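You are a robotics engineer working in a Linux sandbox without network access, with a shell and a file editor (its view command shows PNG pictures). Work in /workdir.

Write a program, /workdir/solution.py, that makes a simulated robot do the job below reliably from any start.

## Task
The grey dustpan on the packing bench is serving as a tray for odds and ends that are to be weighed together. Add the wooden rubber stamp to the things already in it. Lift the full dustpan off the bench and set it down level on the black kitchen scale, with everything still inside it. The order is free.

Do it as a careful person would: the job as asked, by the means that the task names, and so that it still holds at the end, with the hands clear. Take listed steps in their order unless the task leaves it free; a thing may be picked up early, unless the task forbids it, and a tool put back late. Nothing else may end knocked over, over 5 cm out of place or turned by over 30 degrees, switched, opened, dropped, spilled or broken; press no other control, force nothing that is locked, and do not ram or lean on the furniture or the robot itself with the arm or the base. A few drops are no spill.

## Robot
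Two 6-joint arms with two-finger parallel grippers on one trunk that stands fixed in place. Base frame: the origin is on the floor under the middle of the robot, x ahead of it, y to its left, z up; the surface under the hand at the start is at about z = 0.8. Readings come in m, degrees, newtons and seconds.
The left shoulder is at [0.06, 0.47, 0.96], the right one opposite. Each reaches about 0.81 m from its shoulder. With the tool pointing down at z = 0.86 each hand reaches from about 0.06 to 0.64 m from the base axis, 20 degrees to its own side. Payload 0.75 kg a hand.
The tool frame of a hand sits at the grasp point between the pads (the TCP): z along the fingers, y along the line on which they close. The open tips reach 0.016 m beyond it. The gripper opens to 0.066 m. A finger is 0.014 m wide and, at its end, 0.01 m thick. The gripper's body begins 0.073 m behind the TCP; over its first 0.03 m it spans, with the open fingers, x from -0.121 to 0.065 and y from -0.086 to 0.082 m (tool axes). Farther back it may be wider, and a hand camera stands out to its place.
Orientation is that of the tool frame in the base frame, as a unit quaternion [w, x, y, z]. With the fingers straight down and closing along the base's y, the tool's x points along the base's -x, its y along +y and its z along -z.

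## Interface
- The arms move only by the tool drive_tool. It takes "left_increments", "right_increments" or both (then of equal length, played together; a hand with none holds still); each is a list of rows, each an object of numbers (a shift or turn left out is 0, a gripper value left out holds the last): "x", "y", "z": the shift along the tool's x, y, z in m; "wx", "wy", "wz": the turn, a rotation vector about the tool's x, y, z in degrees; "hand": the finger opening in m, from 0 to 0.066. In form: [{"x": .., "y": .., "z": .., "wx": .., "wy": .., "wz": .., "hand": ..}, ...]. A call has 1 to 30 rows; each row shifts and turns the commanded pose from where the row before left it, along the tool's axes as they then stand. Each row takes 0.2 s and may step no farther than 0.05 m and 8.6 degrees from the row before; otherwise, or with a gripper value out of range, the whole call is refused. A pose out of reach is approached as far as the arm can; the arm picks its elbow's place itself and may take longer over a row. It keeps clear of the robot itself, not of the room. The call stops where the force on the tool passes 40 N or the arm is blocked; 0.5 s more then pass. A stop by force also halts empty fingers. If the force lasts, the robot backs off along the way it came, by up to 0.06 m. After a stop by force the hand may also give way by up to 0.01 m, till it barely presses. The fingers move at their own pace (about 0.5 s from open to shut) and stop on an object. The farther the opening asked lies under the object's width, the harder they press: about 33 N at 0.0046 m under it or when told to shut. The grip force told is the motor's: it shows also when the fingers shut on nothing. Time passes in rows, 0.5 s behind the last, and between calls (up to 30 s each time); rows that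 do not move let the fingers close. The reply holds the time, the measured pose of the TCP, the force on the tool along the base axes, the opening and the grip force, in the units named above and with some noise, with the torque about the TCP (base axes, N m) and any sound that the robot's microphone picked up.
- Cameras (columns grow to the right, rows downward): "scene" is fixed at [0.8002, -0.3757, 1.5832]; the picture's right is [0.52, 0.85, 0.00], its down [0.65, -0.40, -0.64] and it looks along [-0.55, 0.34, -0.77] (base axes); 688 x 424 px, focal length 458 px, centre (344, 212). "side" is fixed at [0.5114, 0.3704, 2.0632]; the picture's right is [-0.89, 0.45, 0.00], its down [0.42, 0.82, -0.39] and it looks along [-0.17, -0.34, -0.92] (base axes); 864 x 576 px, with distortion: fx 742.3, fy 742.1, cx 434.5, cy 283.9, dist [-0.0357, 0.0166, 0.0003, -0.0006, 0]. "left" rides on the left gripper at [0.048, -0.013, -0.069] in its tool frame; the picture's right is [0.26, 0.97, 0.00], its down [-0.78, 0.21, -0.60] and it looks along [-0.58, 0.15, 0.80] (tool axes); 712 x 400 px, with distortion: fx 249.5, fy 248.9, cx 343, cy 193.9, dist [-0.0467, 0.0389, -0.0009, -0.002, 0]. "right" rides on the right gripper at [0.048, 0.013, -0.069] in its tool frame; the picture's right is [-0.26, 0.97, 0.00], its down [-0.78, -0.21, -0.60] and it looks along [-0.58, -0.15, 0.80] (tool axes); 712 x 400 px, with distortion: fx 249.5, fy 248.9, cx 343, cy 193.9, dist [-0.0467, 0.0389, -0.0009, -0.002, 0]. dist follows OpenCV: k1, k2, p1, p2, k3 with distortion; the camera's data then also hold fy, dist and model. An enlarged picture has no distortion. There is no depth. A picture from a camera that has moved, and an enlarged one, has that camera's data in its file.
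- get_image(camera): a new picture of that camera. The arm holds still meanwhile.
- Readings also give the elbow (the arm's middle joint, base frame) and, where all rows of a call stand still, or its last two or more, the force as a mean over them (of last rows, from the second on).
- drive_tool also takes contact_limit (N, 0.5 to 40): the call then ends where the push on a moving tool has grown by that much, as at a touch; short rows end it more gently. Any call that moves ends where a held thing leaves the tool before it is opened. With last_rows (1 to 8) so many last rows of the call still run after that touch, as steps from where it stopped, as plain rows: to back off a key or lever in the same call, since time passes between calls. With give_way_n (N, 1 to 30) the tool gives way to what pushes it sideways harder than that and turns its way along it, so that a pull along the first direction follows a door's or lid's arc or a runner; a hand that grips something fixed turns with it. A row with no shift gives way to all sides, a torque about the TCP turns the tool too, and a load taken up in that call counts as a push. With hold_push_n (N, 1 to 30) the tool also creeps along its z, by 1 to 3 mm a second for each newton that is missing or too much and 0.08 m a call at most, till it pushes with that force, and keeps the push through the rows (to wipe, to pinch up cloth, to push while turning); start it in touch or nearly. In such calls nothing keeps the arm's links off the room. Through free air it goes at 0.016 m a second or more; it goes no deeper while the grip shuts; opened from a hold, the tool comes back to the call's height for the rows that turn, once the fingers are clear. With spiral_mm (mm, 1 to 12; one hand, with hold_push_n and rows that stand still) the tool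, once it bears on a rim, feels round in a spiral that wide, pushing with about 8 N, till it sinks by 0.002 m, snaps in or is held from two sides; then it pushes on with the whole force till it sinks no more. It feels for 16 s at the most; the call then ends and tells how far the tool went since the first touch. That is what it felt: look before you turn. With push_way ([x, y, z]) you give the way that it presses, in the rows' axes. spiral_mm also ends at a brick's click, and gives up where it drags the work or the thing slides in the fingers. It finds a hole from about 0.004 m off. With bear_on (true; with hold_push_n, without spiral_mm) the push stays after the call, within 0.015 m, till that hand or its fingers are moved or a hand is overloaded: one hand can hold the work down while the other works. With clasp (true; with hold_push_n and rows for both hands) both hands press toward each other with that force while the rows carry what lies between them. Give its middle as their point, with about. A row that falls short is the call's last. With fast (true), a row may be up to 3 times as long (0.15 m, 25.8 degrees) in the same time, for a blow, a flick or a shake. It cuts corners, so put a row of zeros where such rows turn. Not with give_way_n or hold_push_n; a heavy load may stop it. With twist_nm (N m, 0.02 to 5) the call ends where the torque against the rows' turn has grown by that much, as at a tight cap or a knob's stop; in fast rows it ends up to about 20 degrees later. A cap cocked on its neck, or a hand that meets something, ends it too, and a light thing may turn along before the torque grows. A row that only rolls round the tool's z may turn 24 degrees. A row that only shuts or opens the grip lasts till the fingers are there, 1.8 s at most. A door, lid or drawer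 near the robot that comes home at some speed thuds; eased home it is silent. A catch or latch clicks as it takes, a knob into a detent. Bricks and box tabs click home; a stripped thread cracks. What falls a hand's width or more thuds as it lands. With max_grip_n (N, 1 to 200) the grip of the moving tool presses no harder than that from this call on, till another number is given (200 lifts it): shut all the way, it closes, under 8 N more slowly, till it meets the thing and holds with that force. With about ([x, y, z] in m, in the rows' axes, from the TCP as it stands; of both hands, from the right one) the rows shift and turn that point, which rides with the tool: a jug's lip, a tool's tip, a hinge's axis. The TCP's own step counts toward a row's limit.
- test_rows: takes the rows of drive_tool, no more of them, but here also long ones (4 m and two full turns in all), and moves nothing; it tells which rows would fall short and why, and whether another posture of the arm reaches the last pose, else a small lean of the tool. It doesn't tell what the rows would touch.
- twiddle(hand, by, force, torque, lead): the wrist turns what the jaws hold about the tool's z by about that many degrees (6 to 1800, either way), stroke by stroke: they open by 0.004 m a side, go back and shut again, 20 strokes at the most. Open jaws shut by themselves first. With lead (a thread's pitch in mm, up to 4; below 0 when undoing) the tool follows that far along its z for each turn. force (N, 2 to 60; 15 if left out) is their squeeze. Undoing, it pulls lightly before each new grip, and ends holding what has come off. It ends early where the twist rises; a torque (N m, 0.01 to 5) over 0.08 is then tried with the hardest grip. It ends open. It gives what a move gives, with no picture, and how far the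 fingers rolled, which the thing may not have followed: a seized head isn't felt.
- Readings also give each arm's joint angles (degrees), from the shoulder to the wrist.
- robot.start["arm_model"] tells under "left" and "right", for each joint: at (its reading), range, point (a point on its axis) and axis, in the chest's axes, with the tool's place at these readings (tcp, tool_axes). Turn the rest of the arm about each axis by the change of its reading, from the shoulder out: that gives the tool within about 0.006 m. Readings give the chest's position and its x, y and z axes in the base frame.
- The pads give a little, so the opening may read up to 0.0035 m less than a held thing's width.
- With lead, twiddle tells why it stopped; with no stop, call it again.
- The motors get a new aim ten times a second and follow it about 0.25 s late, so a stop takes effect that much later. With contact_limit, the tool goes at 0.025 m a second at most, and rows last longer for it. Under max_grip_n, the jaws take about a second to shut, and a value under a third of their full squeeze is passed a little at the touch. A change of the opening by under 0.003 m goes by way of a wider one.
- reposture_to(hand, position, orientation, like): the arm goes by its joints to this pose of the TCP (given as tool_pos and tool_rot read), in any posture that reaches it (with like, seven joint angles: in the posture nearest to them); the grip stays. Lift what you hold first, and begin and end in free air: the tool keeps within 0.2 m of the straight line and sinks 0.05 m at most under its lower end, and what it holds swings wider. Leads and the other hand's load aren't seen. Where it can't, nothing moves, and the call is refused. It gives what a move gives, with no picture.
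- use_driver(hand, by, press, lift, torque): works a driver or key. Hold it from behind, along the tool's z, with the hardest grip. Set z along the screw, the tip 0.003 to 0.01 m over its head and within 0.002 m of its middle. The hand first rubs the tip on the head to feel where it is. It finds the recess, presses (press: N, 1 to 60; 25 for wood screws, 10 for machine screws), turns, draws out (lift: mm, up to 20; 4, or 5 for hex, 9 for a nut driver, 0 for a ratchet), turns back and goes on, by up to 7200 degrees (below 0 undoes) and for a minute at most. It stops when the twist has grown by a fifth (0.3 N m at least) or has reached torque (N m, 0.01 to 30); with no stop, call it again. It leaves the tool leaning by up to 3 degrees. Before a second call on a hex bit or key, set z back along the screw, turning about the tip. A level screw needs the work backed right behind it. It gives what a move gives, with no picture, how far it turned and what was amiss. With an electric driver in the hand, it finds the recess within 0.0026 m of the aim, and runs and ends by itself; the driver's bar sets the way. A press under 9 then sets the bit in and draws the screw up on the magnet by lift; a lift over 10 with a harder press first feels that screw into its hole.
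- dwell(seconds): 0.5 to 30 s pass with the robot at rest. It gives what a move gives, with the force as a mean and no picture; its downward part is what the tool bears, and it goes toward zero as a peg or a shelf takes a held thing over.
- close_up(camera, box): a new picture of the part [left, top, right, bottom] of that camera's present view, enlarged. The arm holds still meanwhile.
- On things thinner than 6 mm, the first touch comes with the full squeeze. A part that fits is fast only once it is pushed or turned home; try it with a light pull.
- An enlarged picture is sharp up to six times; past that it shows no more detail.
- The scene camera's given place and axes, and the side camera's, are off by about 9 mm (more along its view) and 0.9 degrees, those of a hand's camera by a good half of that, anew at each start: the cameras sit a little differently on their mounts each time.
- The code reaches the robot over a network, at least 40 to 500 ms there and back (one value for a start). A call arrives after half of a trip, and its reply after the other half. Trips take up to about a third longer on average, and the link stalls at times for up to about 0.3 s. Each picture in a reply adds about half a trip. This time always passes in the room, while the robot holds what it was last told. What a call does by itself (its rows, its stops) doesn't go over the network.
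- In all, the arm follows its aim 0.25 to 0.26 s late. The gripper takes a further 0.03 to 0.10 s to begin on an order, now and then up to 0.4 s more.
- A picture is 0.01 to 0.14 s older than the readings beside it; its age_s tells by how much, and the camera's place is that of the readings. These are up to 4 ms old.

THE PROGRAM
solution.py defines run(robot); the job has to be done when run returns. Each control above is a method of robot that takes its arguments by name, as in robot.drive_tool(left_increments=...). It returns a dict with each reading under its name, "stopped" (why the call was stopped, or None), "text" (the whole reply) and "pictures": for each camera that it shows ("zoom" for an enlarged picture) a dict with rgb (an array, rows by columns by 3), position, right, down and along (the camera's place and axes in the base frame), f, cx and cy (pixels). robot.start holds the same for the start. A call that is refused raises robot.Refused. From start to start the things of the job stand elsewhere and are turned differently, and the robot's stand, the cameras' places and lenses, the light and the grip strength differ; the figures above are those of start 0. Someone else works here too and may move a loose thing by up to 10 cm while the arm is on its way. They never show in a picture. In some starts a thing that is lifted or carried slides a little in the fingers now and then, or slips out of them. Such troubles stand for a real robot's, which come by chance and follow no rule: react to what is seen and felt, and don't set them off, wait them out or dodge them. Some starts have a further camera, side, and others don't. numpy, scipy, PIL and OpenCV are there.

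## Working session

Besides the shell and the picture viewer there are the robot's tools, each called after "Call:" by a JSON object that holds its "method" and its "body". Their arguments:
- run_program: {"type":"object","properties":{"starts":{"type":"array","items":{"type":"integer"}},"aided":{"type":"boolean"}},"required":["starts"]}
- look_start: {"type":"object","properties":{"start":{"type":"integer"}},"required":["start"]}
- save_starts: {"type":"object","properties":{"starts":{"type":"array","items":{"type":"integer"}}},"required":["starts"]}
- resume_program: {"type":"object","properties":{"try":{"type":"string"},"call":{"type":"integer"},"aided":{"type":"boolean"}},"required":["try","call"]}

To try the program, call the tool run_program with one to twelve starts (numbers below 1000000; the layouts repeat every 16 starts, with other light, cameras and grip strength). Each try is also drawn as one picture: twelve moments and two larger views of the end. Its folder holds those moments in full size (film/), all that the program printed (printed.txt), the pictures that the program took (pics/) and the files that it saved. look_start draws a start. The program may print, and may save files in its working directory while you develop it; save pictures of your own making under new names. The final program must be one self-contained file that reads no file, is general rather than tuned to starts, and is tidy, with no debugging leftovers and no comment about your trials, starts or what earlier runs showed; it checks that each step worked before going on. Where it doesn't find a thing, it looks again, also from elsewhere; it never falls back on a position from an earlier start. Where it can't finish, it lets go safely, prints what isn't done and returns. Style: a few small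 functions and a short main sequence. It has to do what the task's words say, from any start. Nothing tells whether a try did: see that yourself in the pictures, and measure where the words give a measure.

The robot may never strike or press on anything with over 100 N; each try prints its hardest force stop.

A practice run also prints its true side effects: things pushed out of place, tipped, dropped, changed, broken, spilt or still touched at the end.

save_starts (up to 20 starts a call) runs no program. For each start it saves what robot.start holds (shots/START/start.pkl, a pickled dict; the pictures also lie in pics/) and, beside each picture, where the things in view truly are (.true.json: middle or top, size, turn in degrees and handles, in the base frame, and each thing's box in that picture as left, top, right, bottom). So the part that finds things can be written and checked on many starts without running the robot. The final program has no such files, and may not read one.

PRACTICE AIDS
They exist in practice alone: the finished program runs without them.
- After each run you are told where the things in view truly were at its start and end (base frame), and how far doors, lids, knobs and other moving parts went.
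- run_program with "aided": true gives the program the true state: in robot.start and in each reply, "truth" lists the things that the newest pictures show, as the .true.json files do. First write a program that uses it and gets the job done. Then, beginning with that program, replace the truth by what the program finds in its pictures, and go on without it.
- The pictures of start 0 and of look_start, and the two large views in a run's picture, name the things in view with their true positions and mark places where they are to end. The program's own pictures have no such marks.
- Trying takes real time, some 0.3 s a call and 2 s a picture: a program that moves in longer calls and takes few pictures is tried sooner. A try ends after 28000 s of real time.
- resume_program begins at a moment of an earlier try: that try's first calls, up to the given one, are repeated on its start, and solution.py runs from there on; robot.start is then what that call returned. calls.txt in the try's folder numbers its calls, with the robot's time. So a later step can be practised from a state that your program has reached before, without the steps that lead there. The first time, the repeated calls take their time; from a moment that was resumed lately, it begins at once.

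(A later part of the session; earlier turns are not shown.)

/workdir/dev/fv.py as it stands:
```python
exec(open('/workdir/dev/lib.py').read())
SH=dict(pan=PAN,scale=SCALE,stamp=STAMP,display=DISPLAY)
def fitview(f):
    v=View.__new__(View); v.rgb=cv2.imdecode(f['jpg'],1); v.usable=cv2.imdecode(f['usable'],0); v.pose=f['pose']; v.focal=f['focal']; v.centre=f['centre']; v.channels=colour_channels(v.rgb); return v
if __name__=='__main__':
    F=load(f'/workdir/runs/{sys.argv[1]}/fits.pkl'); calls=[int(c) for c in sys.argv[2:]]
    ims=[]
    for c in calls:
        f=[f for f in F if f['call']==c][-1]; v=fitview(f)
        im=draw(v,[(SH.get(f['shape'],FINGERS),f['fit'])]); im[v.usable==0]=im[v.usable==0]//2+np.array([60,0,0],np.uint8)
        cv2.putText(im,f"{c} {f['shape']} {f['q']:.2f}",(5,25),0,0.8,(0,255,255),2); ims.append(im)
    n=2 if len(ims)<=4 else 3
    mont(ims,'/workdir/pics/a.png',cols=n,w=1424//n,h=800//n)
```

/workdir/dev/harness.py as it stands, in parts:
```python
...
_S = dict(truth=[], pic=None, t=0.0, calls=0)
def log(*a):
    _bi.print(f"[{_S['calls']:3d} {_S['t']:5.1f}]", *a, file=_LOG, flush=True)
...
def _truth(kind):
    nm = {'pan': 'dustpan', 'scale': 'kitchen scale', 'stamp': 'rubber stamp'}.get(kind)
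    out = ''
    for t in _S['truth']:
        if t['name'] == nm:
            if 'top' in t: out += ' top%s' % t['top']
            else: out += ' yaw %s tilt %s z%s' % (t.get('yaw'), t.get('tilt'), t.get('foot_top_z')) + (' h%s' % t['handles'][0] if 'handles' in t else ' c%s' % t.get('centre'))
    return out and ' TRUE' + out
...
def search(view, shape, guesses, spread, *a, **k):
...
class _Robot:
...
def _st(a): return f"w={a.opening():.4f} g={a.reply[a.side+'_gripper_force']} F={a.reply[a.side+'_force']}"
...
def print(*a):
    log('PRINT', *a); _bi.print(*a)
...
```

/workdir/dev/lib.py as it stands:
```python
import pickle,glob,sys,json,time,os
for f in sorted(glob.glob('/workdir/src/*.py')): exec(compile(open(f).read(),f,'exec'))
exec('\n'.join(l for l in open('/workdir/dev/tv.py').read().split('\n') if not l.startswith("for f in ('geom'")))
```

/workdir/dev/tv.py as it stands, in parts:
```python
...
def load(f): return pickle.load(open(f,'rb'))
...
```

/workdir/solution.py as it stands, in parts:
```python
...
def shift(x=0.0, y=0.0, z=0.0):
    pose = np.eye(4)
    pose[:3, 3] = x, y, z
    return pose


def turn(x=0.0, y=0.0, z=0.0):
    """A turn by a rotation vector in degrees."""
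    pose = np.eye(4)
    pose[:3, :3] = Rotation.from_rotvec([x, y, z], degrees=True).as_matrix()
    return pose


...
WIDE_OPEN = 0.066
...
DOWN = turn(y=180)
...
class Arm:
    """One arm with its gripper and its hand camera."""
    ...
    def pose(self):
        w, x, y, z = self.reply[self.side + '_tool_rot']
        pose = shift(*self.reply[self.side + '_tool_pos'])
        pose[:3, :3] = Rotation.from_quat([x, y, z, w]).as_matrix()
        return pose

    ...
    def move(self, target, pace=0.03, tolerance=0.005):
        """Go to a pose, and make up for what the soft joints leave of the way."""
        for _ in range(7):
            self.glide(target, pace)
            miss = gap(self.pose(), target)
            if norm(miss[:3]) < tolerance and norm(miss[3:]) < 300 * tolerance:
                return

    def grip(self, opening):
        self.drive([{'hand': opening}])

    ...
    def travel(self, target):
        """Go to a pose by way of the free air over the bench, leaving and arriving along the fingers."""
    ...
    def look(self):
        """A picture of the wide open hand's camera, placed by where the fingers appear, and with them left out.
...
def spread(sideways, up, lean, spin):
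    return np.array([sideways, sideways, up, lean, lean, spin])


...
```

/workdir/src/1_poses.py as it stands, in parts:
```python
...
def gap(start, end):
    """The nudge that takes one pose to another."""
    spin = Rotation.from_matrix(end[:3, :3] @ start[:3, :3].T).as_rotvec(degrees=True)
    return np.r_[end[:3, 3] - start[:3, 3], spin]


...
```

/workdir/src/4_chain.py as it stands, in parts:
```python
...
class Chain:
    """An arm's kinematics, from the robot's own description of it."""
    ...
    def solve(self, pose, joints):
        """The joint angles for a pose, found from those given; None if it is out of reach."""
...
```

View /workdir/pics/a.png

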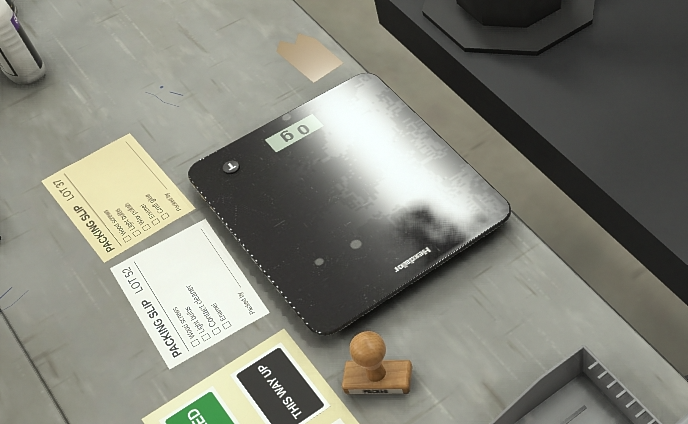

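```bash
cd /workdir; cat > dev/x0.py <<'E'

# ---- resume support for experiments
def resumed(robot, n):
    global _LOG
    _LOG = open('log.txt', 'w')
    st = _pk.load(open(f'/workdir/shots/{n}/start.pkl', 'rb'))
    r = _Robot(robot); r.start = st
    arms = [Arm(r, 'right'), Arm(r, 'left')]
    rep = r.dwell(seconds=0.5)
    for a in arms: a.reply = rep
    return r, arms
def truth(r, tag=''):
    r.get_image(camera='scene')
    log('TRUTH', tag, _truth('pan'), _truth('stamp'), [t.get('centre') for t in _S['truth'] if 'mark' in t['name']])
def save():
    _pk.dump(_FITS, open('fits.pkl', 'wb'))
E
cat > dev/x1.py <<'E'
def run(robot):
    r, arms = resumed(robot, 10); arm = arms[0]
    try:
        pan = shift(0.40, 0.087, 0.8)
        grasp = shift(-0.0807, -0.04, 0.025) @ turn(z=90) @ turn(y=-15) @ DOWN
        arm.grip(WIDE_OPEN); arm.look()
        arm.travel(pan @ grasp @ shift(z=-0.13))
        for lee, d in ((spread(0.035, 0.025, 7, 9), 0.08), (spread(0.012, 0.012, 3, 3), 0.05), (spread(0.006, 0.006, 2, 2), 0.05)):
            pan, q = search(arm.look(), PAN, [pan] * 8, lee)
            arm.move(pan @ grasp @ shift(z=-d), 0.012)
        arm.grip(0.028)
        for d in (0.03, 0.015, 0):
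            arm.move(pan @ grasp @ shift(z=-d), 0.008, 0.004); truth(r)
        arm.grip(0); truth(r)
        p = arm.pose()
        for h in (0.015, 0.05):
            arm.move(shift(z=h) @ p, 0.008); truth(r)
        for k in range(3):
            arm.reply = r.dwell(seconds=8); truth(r, _st(arm))
        r.close_up(camera='scene', box=[330, 120, 560, 280]); r.get_image(camera='right')
        arm.move(shift(0, -0.2, 0.05) @ p, 0.015); truth(r)
        arm.move(shift(0, 0, 0.05) @ p, 0.015); truth(r)
    finally: save()
E
cat src/*.py dev/harness.py dev/x0.py dev/x1.py > solution.py; python3 - <<'E'
import json,glob
for n in range(16):
    t=json.load(open(glob.glob(f'/workdir/shots/{n}/pics/*scene.true.json')[0])); t=t if isinstance(t,list) else t.get('things',t)
    d={x['name']:x for x in t}
    print(n,d['dustpan'].get('top'),d['rubber stamp'].get('handles'),d['rubber stamp'].get('yaw'),end=' | ')
    if n%2: print()
E
```

```text
0 None [[0.363, -0.114, 0.861]] -146.0 | 1 None [[0.459, -0.114, 0.861]] 12.0 | 
2 None [[0.421, -0.145, 0.861]] -156.0 | 3 None [[0.468, -0.102, 0.861]] 81.0 | 
4 None [[0.442, 0.011, 0.861]] -22.0 | 5 None [[0.454, 0.021, 0.861]] -12.0 | 
6 None [[0.396, -0.109, 0.861]] -75.0 | 7 None [[0.437, -0.103, 0.861]] 53.0 | 
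8 None [[0.476, -0.095, 0.861]] -12.0 | 9 None [[0.459, -0.071, 0.861]] -13.0 | 
10 None [[0.472, -0.15, 0.861]] 140.0 | 11 None [[0.368, -0.072, 0.861]] 10.0 | 
12 None [[0.481, -0.05, 0.861]] -86.0 | 13 None [[0.468, -0.076, 0.861]] 114.0 | 
14 None [[0.427, -0.045, 0.861]] -162.0 | 15 None [[0.428, -0.045, 0.861]] -38.0 | 
```

Call:
{"method": "resume_program", "body": {"try": "008_start10", "call": 38, "aided": true}}

```text
start 10: the program ran to its end; ended at 158 s after 49 calls; force stops 0; side effects: dustpan is still touched; picture: runs/009_start10/film.png
truly, at the start (base frame, m): rubber stamp middle [0.472, -0.15, 0.839], turned 140.0 degrees; dustpan top [0.4, 0.087, 0.805], turned 0.0 degrees; dustpan middle [0.362, 0.087, 0.832], turned 0.0 degrees; kitchen scale pan top [0.375, -0.332, 0.824], turned 0.0 degrees; kitchen scale middle [0.375, -0.35, 0.812], turned 0.0 degrees; empty tape core middle [0.4, 0.147, 0.828], turned -90.0 degrees; kitchen scale tare button middle [0.453, -0.456, 0.825], slid to -0.0 (shut 0.0, open 0.002); marker pen middle [0.425, 0.037, 0.813], turned -90.0 degrees; packing slip middle [0.56, -0.362, 0.8]; this way up label middle [0.548, -0.203, 0.801], turned -90.0 degrees; label backing sheet middle [0.585, -0.15, 0.8], turned -90.0 degrees; checked label middle [0.621, -0.203, 0.801], turned -90.0 degrees; packing slip middle [0.56, -0.525, 0.8]; fragile label middle [0.548, -0.097, 0.801], turned -90.0 degrees; heavy label middle [0.621, -0.097, 0.801], turned -90.0 degrees; sponge middle [0.57, 0.29, 0.816]
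truly, at the end (base frame, m): rubber stamp middle [0.379, 0.071, 0.89], turned 96.0 degrees; dustpan top [0.404, 0.085, 0.852], turned -1.0 degrees; dustpan middle [0.366, 0.088, 0.879], turned -1.0 degrees; kitchen scale pan top [0.375, -0.332, 0.824], turned 0.0 degrees; marker pen middle [0.416, 0.034, 0.862], turned -93.0 degrees; empty tape core middle [0.404, 0.146, 0.872], turned -92.0 degrees; fragile label middle [0.548, -0.097, 0.801], turned -90.0 degrees; label backing sheet middle [0.585, -0.15, 0.8], turned -90.0 degrees; heavy label middle [0.621, -0.097, 0.801], turned -90.0 degrees; sponge middle [0.57, 0.29, 0.816]; this way up label middle [0.548, -0.203, 0.801], turned -90.0 degrees; spare tape roll middle [0.705, 0.06, 0.824], turned -90.0 degrees; checked label middle [0.621, -0.203, 0.801], turned -90.0 degrees; top desk pedestal drawer middle [0.493, 0.0, 0.503], slid to 0.0 (shut 0.0, open 0.455); kitchen scale middle [0.375, -0.35, 0.812], turned 0.0 degrees
truly, parts that move: kitchen scale tare button slides from 0 (shut) to 2 (open) mm: -0 at the start, -0 to -0 on the way, -0 at the end; top desk pedestal drawer slides from 0 (shut) to 455 (open) mm: 0 at the start, 0 to 0 on the way, 0 at the end
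```

```bash
cd /workdir; export OMP_NUM_THREADS=1 OPENBLAS_NUM_THREADS=1; cut -c1-250 runs/009_start10/log.txt; python3 dev/fv.py 009_start10 $(grep "fit pan" runs/009_start10/log.txt | cut -c2-4); ls runs/009_start10/pics | tail -12
```

```text
[  2  88.4] right grip 0.066 moved=[ 0.  -0.1  0.1  0.1 -0.  -0.1] w=0.0659 g=0.1 F=[-3.0, 2.3, -5.6]
[  3  88.4]   fit other right q=0.89  d[-4 -1  4 -1  2  1] 0.7s
[  5  94.3] right move (319 13 951 | 11.8 -11.8 89.4) n=2 miss=[-0.6  1.4 -0.5 -0.3  0.   0.3] w=0.0659 g=0.1 F=[-11.0, -18.5, -4.4]
[  6  94.3]   fit other right q=0.89  d[ 1 -2  4 -1  0  1] 0.8s
[  6  94.3]   fit pan right q=0.72 (407 93 802 | 2.0 -1.7 -5.0) d[ 7  6  2  2 -2 -5] 0.9s TRUE top[0.4, 0.087, 0.805] yaw 0.0 tilt 0 z[0.8, 0.864] h[0.243, 0.087, 0.849]
[  8  98.6] right move (318 37 900 | 11.3 -15.0 84.6) n=2 miss=[-0.4  2.   0.6  0.3 -0.1  0.1] w=0.0659 g=0.0 F=[1.7, 3.0, 5.8]
[  9  98.6]   fit other right q=0.90  d[ 1 -2  4 -1  0  1] 0.9s
[  9  98.6]   fit pan right q=0.65 (402 93 802 | 2.8 -2.0 -5.7) d[-4 -1 -1  1  0 -1] 0.9s TRUE top[0.4, 0.087, 0.805] yaw 0.0 tilt 0 z[0.8, 0.864] h[0.243, 0.087, 0.849]
[ 10 101.9] right move (314 45 870 | 11.7 -15.8 83.8) n=1 miss=[ 1.2 -2.9 -0.3  0.   0.2 -0. ] w=0.0659 g=0.0 F=[2.2, 4.4, 4.7]
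[ 11 101.9]   fit other right q=0.89  d[ 1 -3  4 -1  0  1] 0.7s
[ 11 101.9]   fit pan right q=0.60 (401 97 800 | 3.3 -2.3 -4.7) d[-1  4 -1  0  0  1] 0.8s TRUE top[0.4, 0.087, 0.805] yaw 0.0 tilt 0 z[0.8, 0.864] h[0.243, 0.087, 0.849]
[ 13 105.1] right move (314 47 867 | 12.0 -16.4 84.7) n=2 miss=[-0.9  0.5 -2.3 -0.1 -0.  -0.1] w=0.0659 g=0.1 F=[-5.7, -10.5, 1.3]
[ 14 106.1] right grip 0.028 moved=[0.  0.4 0.1 0.  0.  0. ] w=0.0280 g=0.0 F=[-4.2, -8.3, 1.4]
[ 15 107.3] right move (315 53 848 | 12.0 -16.4 84.7) n=1 miss=[ 0.9  0.   2.  -0.1 -0.  -0.1] w=0.0280 g=0.2 F=[-8.7, -17.2, 1.5]
[ 16 107.3] TRUTH   TRUE top[0.4, 0.087, 0.805] yaw 0.0 tilt 0 z[0.8, 0.864] h[0.243, 0.087, 0.849]  TRUE yaw 98.0 tilt 0 z[0.803, 0.882] h[0.37, 0.061, 0.864] [[0.425, 0.037, 0.813]]
[ 23 115.0] right move (316 58 834 | 12.0 -16.4 84.7) n=7 miss=[ -2.9  -4.2 -12.5  -1.5   0.8   0. ] w=0.0281 g=0.0 F=[4.9, 10.4, 1.5]
[ 24 115.0] TRUTH   TRUE top[0.4, 0.087, 0.805] yaw 0.0 tilt 0 z[0.8, 0.864] h[0.243, 0.087, 0.849]  TRUE yaw 98.0 tilt 0 z[0.803, 0.882] h[0.375, 0.07, 0.864] [[0.425, 0.037, 0.813]]
[ 26 117.1] right move (317 62 820 | 12.0 -16.4 84.7) n=2 miss=[ 1.3  0.6  1.7  0.4 -0.2  0. ] w=0.0281 g=0.0 F=[-9.9, -19.9, 1.1]
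[ 27 117.1] TRUTH   TRUE top[0.4, 0.087, 0.805] yaw 0.0 tilt 0 z[0.8, 0.864] h[0.243, 0.087, 0.849]  TRUE yaw 98.0 tilt 0 z[0.803, 0.882] h[0.375, 0.07, 0.864] [[0.425, 0.037, 0.813]]
[ 28 118.2] right grip 0 moved=[-1.8  1.3  0.3  0.   0.3  0.4] w=0.0026 g=30.8 F=[-9.5, -19.5, 1.7]
[ 29 118.2] TRUTH   TRUE top[0.404, 0.086, 0.807] yaw -1.0 tilt 1 z[0.797, 0.868] h[0.247, 0.09, 0.848]  TRUE yaw 96.0 tilt 2 z[0.804, 0.883] h[0.378, 0.07, 0.865] [[0.417, 0.035, 0.814]]
[ 33 122.2] right move (316 64 837 | 12.4 -16.7 85.0) n=4 miss=[ 0.9  0.6  1.6  0.1 -0.2 -0.1] w=0.0026 g=31.2 F=[12.6, 22.4, -7.4]
[ 34 122.2] TRUTH   TRUE top[0.405, 0.087, 0.824] yaw -1.0 tilt 1 z[0.813, 0.887] h[0.248, 0.091, 0.865]  TRUE yaw 96.0 tilt 2 z[0.822, 0.901] h[0.379, 0.071, 0.883] [[0.418, 0.035, 0.831]]
[ 35 123.9] right move (316 64 872 | 12.4 -16.7 85.0) n=1 miss=[-1.3 -2.  -3.9 -0.2  0.3 -0. ] w=0.0026 g=31.0 F=[-0.1, -0.3, -12.8]
[ 36 123.9] TRUTH   TRUE top[0.402, 0.085, 0.852] yaw -1.0 tilt 1 z[0.844, 0.912] h[0.245, 0.088, 0.894]  TRUE yaw 96.0 tilt 1 z[0.85, 0.929] h[0.377, 0.069, 0.911] [[0.415, 0.033, 0.859]]
[ 38 132.6] TRUTH w=0.0026 g=31.1 F=[2.4, 6.9, -9.6]  TRUE top[0.404, 0.086, 0.858] yaw -1.0 tilt 1 z[0.848, 0.92] h[0.247, 0.089, 0.899]  TRUE yaw 96.0 tilt 2 z[0.855, 0.934] h[0.378, 0.07, 0.916] [[0.416, 0.034, 0.864]]
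[ 40 141.3] TRUTH w=0.0026 g=30.9 F=[4.2, 7.9, -7.9]  TRUE top[0.404, 0.087, 0.861] yaw -1.0 tilt 1 z[0.85, 0.924] h[0.247, 0.09, 0.902]  TRUE yaw 96.0 tilt 2 z[0.858, 0.938] h[0.378, 0.07, 0.92] [[0.417, 0.035, 0.868]]
[ 42 150.1] TRUTH w=0.0026 g=31.4 F=[3.2, 6.7, -7.5]  TRUE top[0.405, 0.087, 0.864] yaw -1.0 tilt 2 z[0.852, 0.927] h[0.247, 0.09, 0.904]  TRUE yaw 96.0 tilt 2 z[0.861, 0.94] h[0.379, 0.07, 0.922] [[0.417, 0.035, 0.87]]
[ 45 153.8] right move (316 -136 872 | 12.4 -16.7 85.0) n=1 miss=[-0.4  3.7  2.9  0.9  0.5  0.1] w=0.0026 g=30.8 F=[10.9, 12.7, -7.9]
[ 46 153.8] TRUTH   TRUE top[0.401, -0.109, 0.856] yaw -1.0 tilt 1 z[0.847, 0.917] h[0.244, -0.105, 0.899]  TRUE yaw 96.0 tilt 1 z[0.853, 0.933] h[0.376, -0.124, 0.915] [[0.413, -0.161, 0.863]]
[ 48 158.2] right move (316 64 872 | 12.4 -16.7 85.0) n=2 miss=[ 0.4 -0.1  0.4 -0.1 -0.1 -0.1] w=0.0026 g=30.4 F=[-11.0, -22.1, -5.1]
[ 49 158.2] TRUTH   TRUE top[0.404, 0.085, 0.852] yaw -1.0 tilt 3 z[0.837, 0.92] h[0.247, 0.091, 0.894]  TRUE yaw 96.0 tilt 3 z[0.849, 0.931] h[0.378, 0.072, 0.912] [[0.416, 0.034, 0.862]]
097_scene.json
097_scene.png
100_scene.json
100_scene.png
101_zoom.json
101_zoom.png
102_right.json
102_right.png
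104_scene.json
104_scene.png
107_scene.json
107_scene.png
```

View /workdir/pics/a.png

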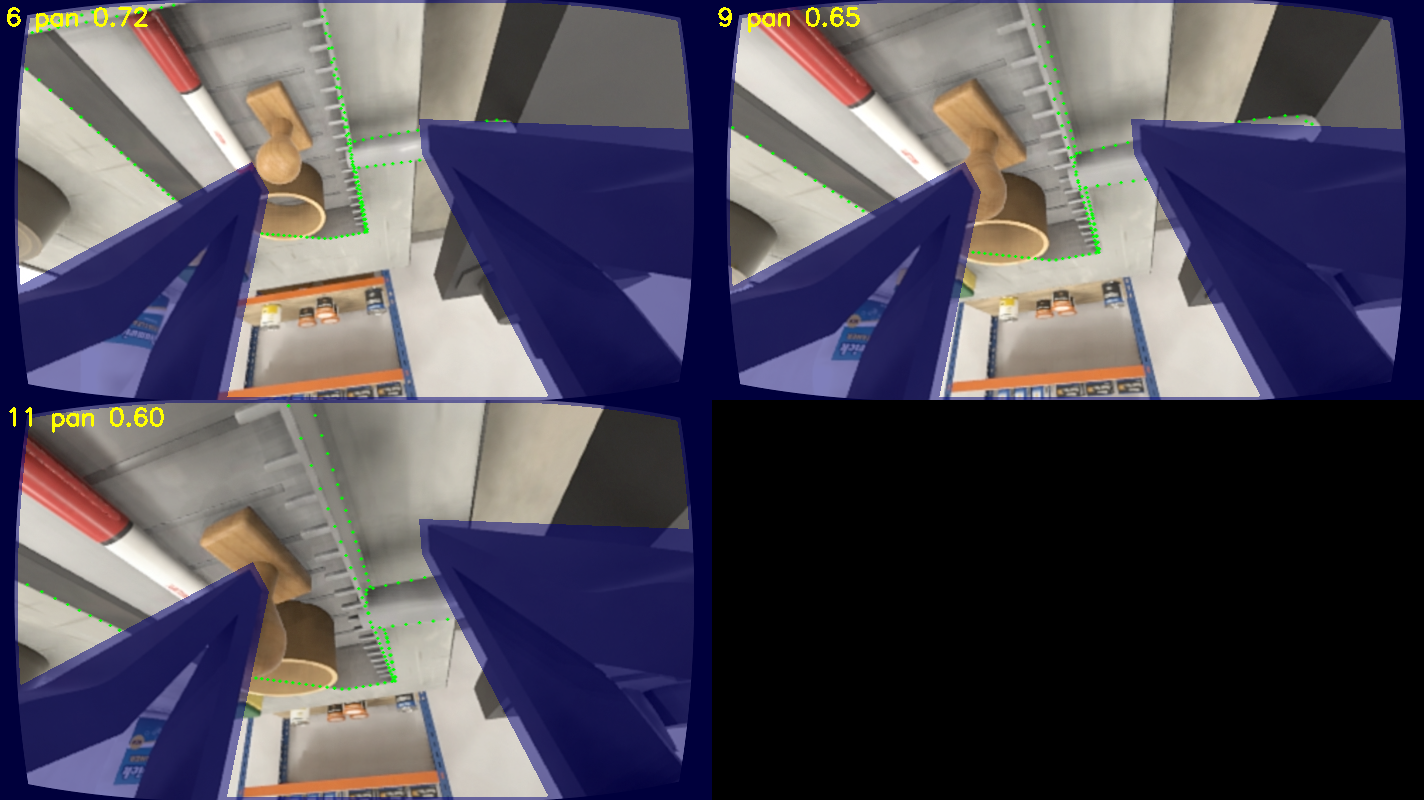

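```bash
cd /workdir
export OMP_NUM_THREADS=1 OPENBLAS_NUM_THREADS=1; cat > dev/mv2.py <<'E'
exec(open('/workdir/dev/lib.py').read())
np.set_printoptions(precision=1,suppress=True,linewidth=200)
shown=0
for d in sorted(glob.glob('/workdir/runs/'+sys.argv[1]+'*')):
    J,st=load(d+'/moves.pkl'); ch={s:Chain(st,s) for s in('left','right')}
    groups=[]
    for j in J:
        if 'target' in j and groups and 'target' in groups[-1][-1] and np.allclose(groups[-1][-1]['target'],j['target']): groups[-1].append(j)
        else: groups.append([j])
    for g in groups:
        if len(g)>=int(sys.argv[2]) and shown<int(sys.argv[3]):
            shown+=1; print(d[-12:],g[0]['side'],g[0]['call'],'w',g[0]['w'])
            for j in g:
                qc=ch[j['side']].solve(j['cmd'],j['q'])
                print('   n',j['n'],'miss',gap(j['target'],j['pose'])[:3]*1e3,'cmd-pose',gap(j['pose'],j['cmd'])[:3]*1e3,'dq',j['q']-j['q0'],'lead',None if qc is None else qc-j['q'])
E
python3 dev/mv2.py 00[78] 4 9
```

```text
/007_start11 left 25 w 0.0299
   n 16 miss [-1.6 -1.9  7.4] cmd-pose [ 0.1  0.6 10. ] dq [-16.8 -42.5  69.7   7.7 -28.2 -19.6] lead [-0.2 -1.4  0.3  0.4 -0.2 -0.2]
   n 1 miss [1.  1.1 6.9] cmd-pose [-0.8 -0.6  3.1] dq [-0.1 -0.1  0.2 -1.2 -0.1  0.7] lead [ 0.1 -0.3 -0.1  0.   0.1  0.4]
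   n 1 miss [0.6 1.8 6.6] cmd-pose [-1.4 -2.5 -3.5] dq [ 0.   0.   0.  -0.2  0.2  0.8] lead [ 0.5  0.8 -0.4 -0.2  0.3  0.2]
   n 1 miss [-1.   1.1 -0.7] cmd-pose [-0.5 -3.5 -2.8] dq [ 0.4  1.   0.  -0.5  0.1  0.1] lead [ 0.3  0.8 -0.7  0.1  0.3 -0.1]
s/007_start4 left 19 w 0.066
   n 2 miss [-0.8  1.1  6.6] cmd-pose [-1.5  0.6 -6.8] dq [-0.3  0.8  1.1  0.  -1.9 -0.4] lead [-0.   0.3  0.6  0.2 -0.6  0.2]
   n 1 miss [-0.6  2.  -3. ] cmd-pose [-1.  -1.4 -3.8] dq [ 0.   0.9  0.  -0.3 -0.3  0.5] lead [ 0.   0.3  0.3  0.4 -0.5 -0.1]
   n 1 miss [ 0.   0.1 -3.1] cmd-pose [-1.  -1.6 -0.7] dq [ 0.   0.2 -0.3  0.2 -0.2 -0.4] lead [ 0.  -0.   0.3  0.4 -0.5 -0.1]
   n 1 miss [ 0.1 -0.1 -3. ] cmd-pose [-1.1 -1.5  2.4] dq [0. 0. 0. 0. 0. 0.] lead [ 0.1 -0.3  0.2  0.3 -0.3  0.1]
   n 1 miss [ 0.2 -0.3 -2.9] cmd-pose [-1.3 -1.2  5.3] dq [0.  0.  0.  0.  0.  0.5] lead [ 0.1 -0.7  0.3  0.2 -0.3 -0.2]
s/007_start4 left 28 w 0.0299
   n 5 miss [ -1.4   0.9 -27.9] cmd-pose [ 0.6 -2.2 26.2] dq [ 0.1 -0.1 -9.3 -0.2 12.   0.7] lead [-0.  -2.5  0.1  0.3 -0.2 -0.3]
   n 2 miss [ 0.6 -1.1  5.4] cmd-pose [-0.8 -0.  20.9] dq [ 0.  -3.1 -0.2  0.  -0.1  0. ] lead [-0.  -2.2  0.5  0.2 -0.2 -0.3]
   n 1 miss [-0.2 -0.2  4.8] cmd-pose [-0.4  0.  16. ] dq [ 0.  -0.1  0.2 -0.1  0.3  0. ] lead [-0.  -1.7  0.6  0.2 -0.4 -0.2]
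   n 1 miss [ 0.1 -0.4  5. ] cmd-pose [-0.5  0.3 11. ] dq [ 0.   0.   0.   0.  -0.1  0. ] lead [-0.1 -1.3  0.6  0.3 -0.4 -0.2]
   n 1 miss [ 0.1 -0.3  5. ] cmd-pose [-0.5  0.5  6. ] dq [0. 0. 0. 0. 0. 0.] lead [-0.1 -0.9  0.8  0.2 -0.6 -0. ]
s/007_start4 right 118 w 0.0659
   n 3 miss [-0.5 -3.2 -4.2] cmd-pose [-0.2  0.3 -5.1] dq [-0.7  2.6  1.3 -0.3 -3.  -0.1] lead [-0.   0.6 -0.1  0.  -0.3 -0.1]
   n 1 miss [ 0.6 -2.1 -3.8] cmd-pose [-0.8  2.3 -1.3] dq [ 0.   0.2 -0.4 -0.1  0.1 -0.2] lead [ 0.1  0.4 -0.4  0.1 -0.2 -0.1]
   n 1 miss [0.9 1.7 1.9] cmd-pose [-1.7  0.6 -3.2] dq [ 0.1  0.1 -1.3  0.1  0.7 -0.3] lead [ 0.1  0.   0.5  0.1 -0.7  0.1]
   n 1 miss [ 1.2  1.6 -0.7] cmd-pose [-2.9 -1.1 -2.5] dq [ 0.   0.   0.6 -0.2 -0.8  0.3] lead [ 0.1 -0.2  0.9  0.2 -0.5  0.2]
   n 1 miss [ 0.4 -0.1 -2.9] cmd-pose [-3.3 -1.   0.4] dq [0.  0.  0.4 0.  0.  0. ] lead [ 0.1 -0.6  0.9  0.4 -0.4  0.2]
s/007_start4 right 131 w 0.022
   n 13 miss [-1.   2.1  6.8] cmd-pose [ 2.2  1.  11.7] dq [ -1.9 -22.4  40.7 -13.7 -18.6  11.2] lead [-0.1 -1.7  0.3 -0.4 -0.6  0.2]
   n 1 miss [0.4 0.6 6.1] cmd-pose [2.  0.7 5.5] dq [-0.2 -0.1  0.4 -0.4 -0.5  0. ] lead [-0.3 -0.8  0.1  0.3 -0.5 -0.3]
   n 1 miss [ 0.4 -0.5  5.2] cmd-pose [1.6 1.3 0.3] dq [-0.2 -0.1  0.   0.6  0.  -1.1] lead [-0.3  0.1 -0.2  0.5 -0.4  0.4]
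   n 1 miss [ 0.6 -0.8  5. ] cmd-pose [ 1.   2.2 -4.7] dq [-0.1  0.1  0.   0.3  0.   0. ] lead [-0.1  0.9 -0.5  0.3 -0.2  1.1]
   n 1 miss [ 1.4 -1.2  1.4] cmd-pose [-0.4  3.4 -6.2] dq [ 0.   0.5 -0.1 -0.4  0.   0.9] lead [ 0.   1.2 -0.7  0.6 -0.1  1.1]
s/007_start4 right 156 w 0.0654
   n 4 miss [1.9 7.6 4.7] cmd-pose [ 0.2 -0.7 -6.6] dq [-0.4  3.8  2.4  0.2 -7.6  5.7] lead [ 0.   1.2 -0.1 -0.2  0.1  0.5]
   n 1 miss [1.2 2.7 0.3] cmd-pose [-1.  -3.5 -6.8] dq [-0.3  0.   0.8 -0.1 -0.2  0.2] lead [-0.   0.9  0.4 -0.3  0.3  0.3]
   n 1 miss [-0.  -2.  -3.4] cmd-pose [-1.  -1.4 -3.3] dq [ 0.   0.   0.8 -0.5  0.   0.4] lead [-0.   0.6  0.  -0.1  0.5 -0.2]
   n 1 miss [-1.2 -3.1 -4.3] cmd-pose [0.3 1.7 0.9] dq [ 0.   0.   0.1  0.3  0.4 -0.7] lead [ 0.   0.3 -0.4  0.   0.2  0. ]
   n 1 miss [-1.2 -2.9 -4.1] cmd-pose [1.5 4.7 5. ] dq [0. 0. 0. 0. 0. 0.] lead [ 0.  -0.1 -0.9  0.2  0.1  0.2]
/008_start11 left 27 w 0.0297
   n 31 miss [ 0.9 -2.7  8. ] cmd-pose [-0.4  1.7 10.2] dq [ -7.3 -29.4  48.4 -15.6  -0.2  87.6] lead [-0.2 -1.5  0.4  0.2  0.   0.3]
   n 1 miss [1.4 1.3 8. ] cmd-pose [-1.8  0.3  2.1] dq [ 0.   0.   0.3 -0.7  0.7  1.1] lead [-0.  -0.6  0.3  0.3 -0.2 -0. ]
   n 1 miss [0.3 1.1 7.1] cmd-pose [-2.  -0.9 -4.9] dq [ 0.1 -0.1  0.1 -0.1 -0.1  0. ] lead [ 0.1  0.4  0.5  0.5 -0.6 -0.3]
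   n 1 miss [0.1 0.1 3. ] cmd-pose [-2.2 -1.  -7.9] dq [ 0.1  0.6  0.1  0.1 -0.3 -0.5] lead [ 0.1  0.7  0.4  0.5 -0.5 -0.1]
/008_start11 right 76 w 0.0658
   n 6 miss [-0.8 -0.4 -8.7] cmd-pose [ 2.3 -1.3  1.4] dq [ -4.6   0.5  10.8  -2.7 -10.9   2.8] lead [-0.3 -0.1 -0.   0.3  0.1  0.1]
   n 1 miss [-0.1 -1.6 -9.3] cmd-pose [ 2.4  0.3 10.7] dq [0.  0.  0.2 0.  0.  0.1] lead [-0.3 -1.1 -0.1  0.4  0.3  0.1]
   n 1 miss [-0.2 -2.1 -8.5] cmd-pose [ 2.6  2.2 19.3] dq [-0.1 -0.1  0.   0.2  0.2  0.3] lead [-0.2 -1.8 -0.3  0.2  0.3 -0.1]
   n 1 miss [ 0.3 -0.7  1. ] cmd-pose [ 2.2  2.7 18.4] dq [ 0.  -1.   0.   0.   0.2 -0.3] lead [-0.1 -1.5 -0.5  0.2  0.3 -0.2]
s/008_start4 left 24 w 0.03
   n 21 miss [ 1.2 -3.3  7.9] cmd-pose [-1.3  1.1 12.1] dq [-14.7 -19.1  31.1  12.7  -0.5 -78.4] lead [-0.  -1.5  0.2  0.1  0.4 -0. ]
   n 1 miss [-0.  -0.1  7.3] cmd-pose [-1.2  1.   4.7] dq [-0.1  0.   0.1 -0.4  0.7 -0.1] lead [ 0.1 -0.6  0.1 -0.1  0.4  0.4]
   n 1 miss [-0.3  1.5  6.8] cmd-pose [-0.8 -0.5 -2.1] dq [ 0.   0.   0.  -0.3  0.3  0.4] lead [ 0.2  0.3  0.  -0.1  0.1  0.3]
   n 1 miss [-0.8  1.9  0.7] cmd-pose [ 0.  -2.4 -2.8] dq [ 0.1  0.7  0.  -0.1  0.1  0. ] lead [ 0.2  0.5 -0.2  0.  -0.2  0.2]
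```

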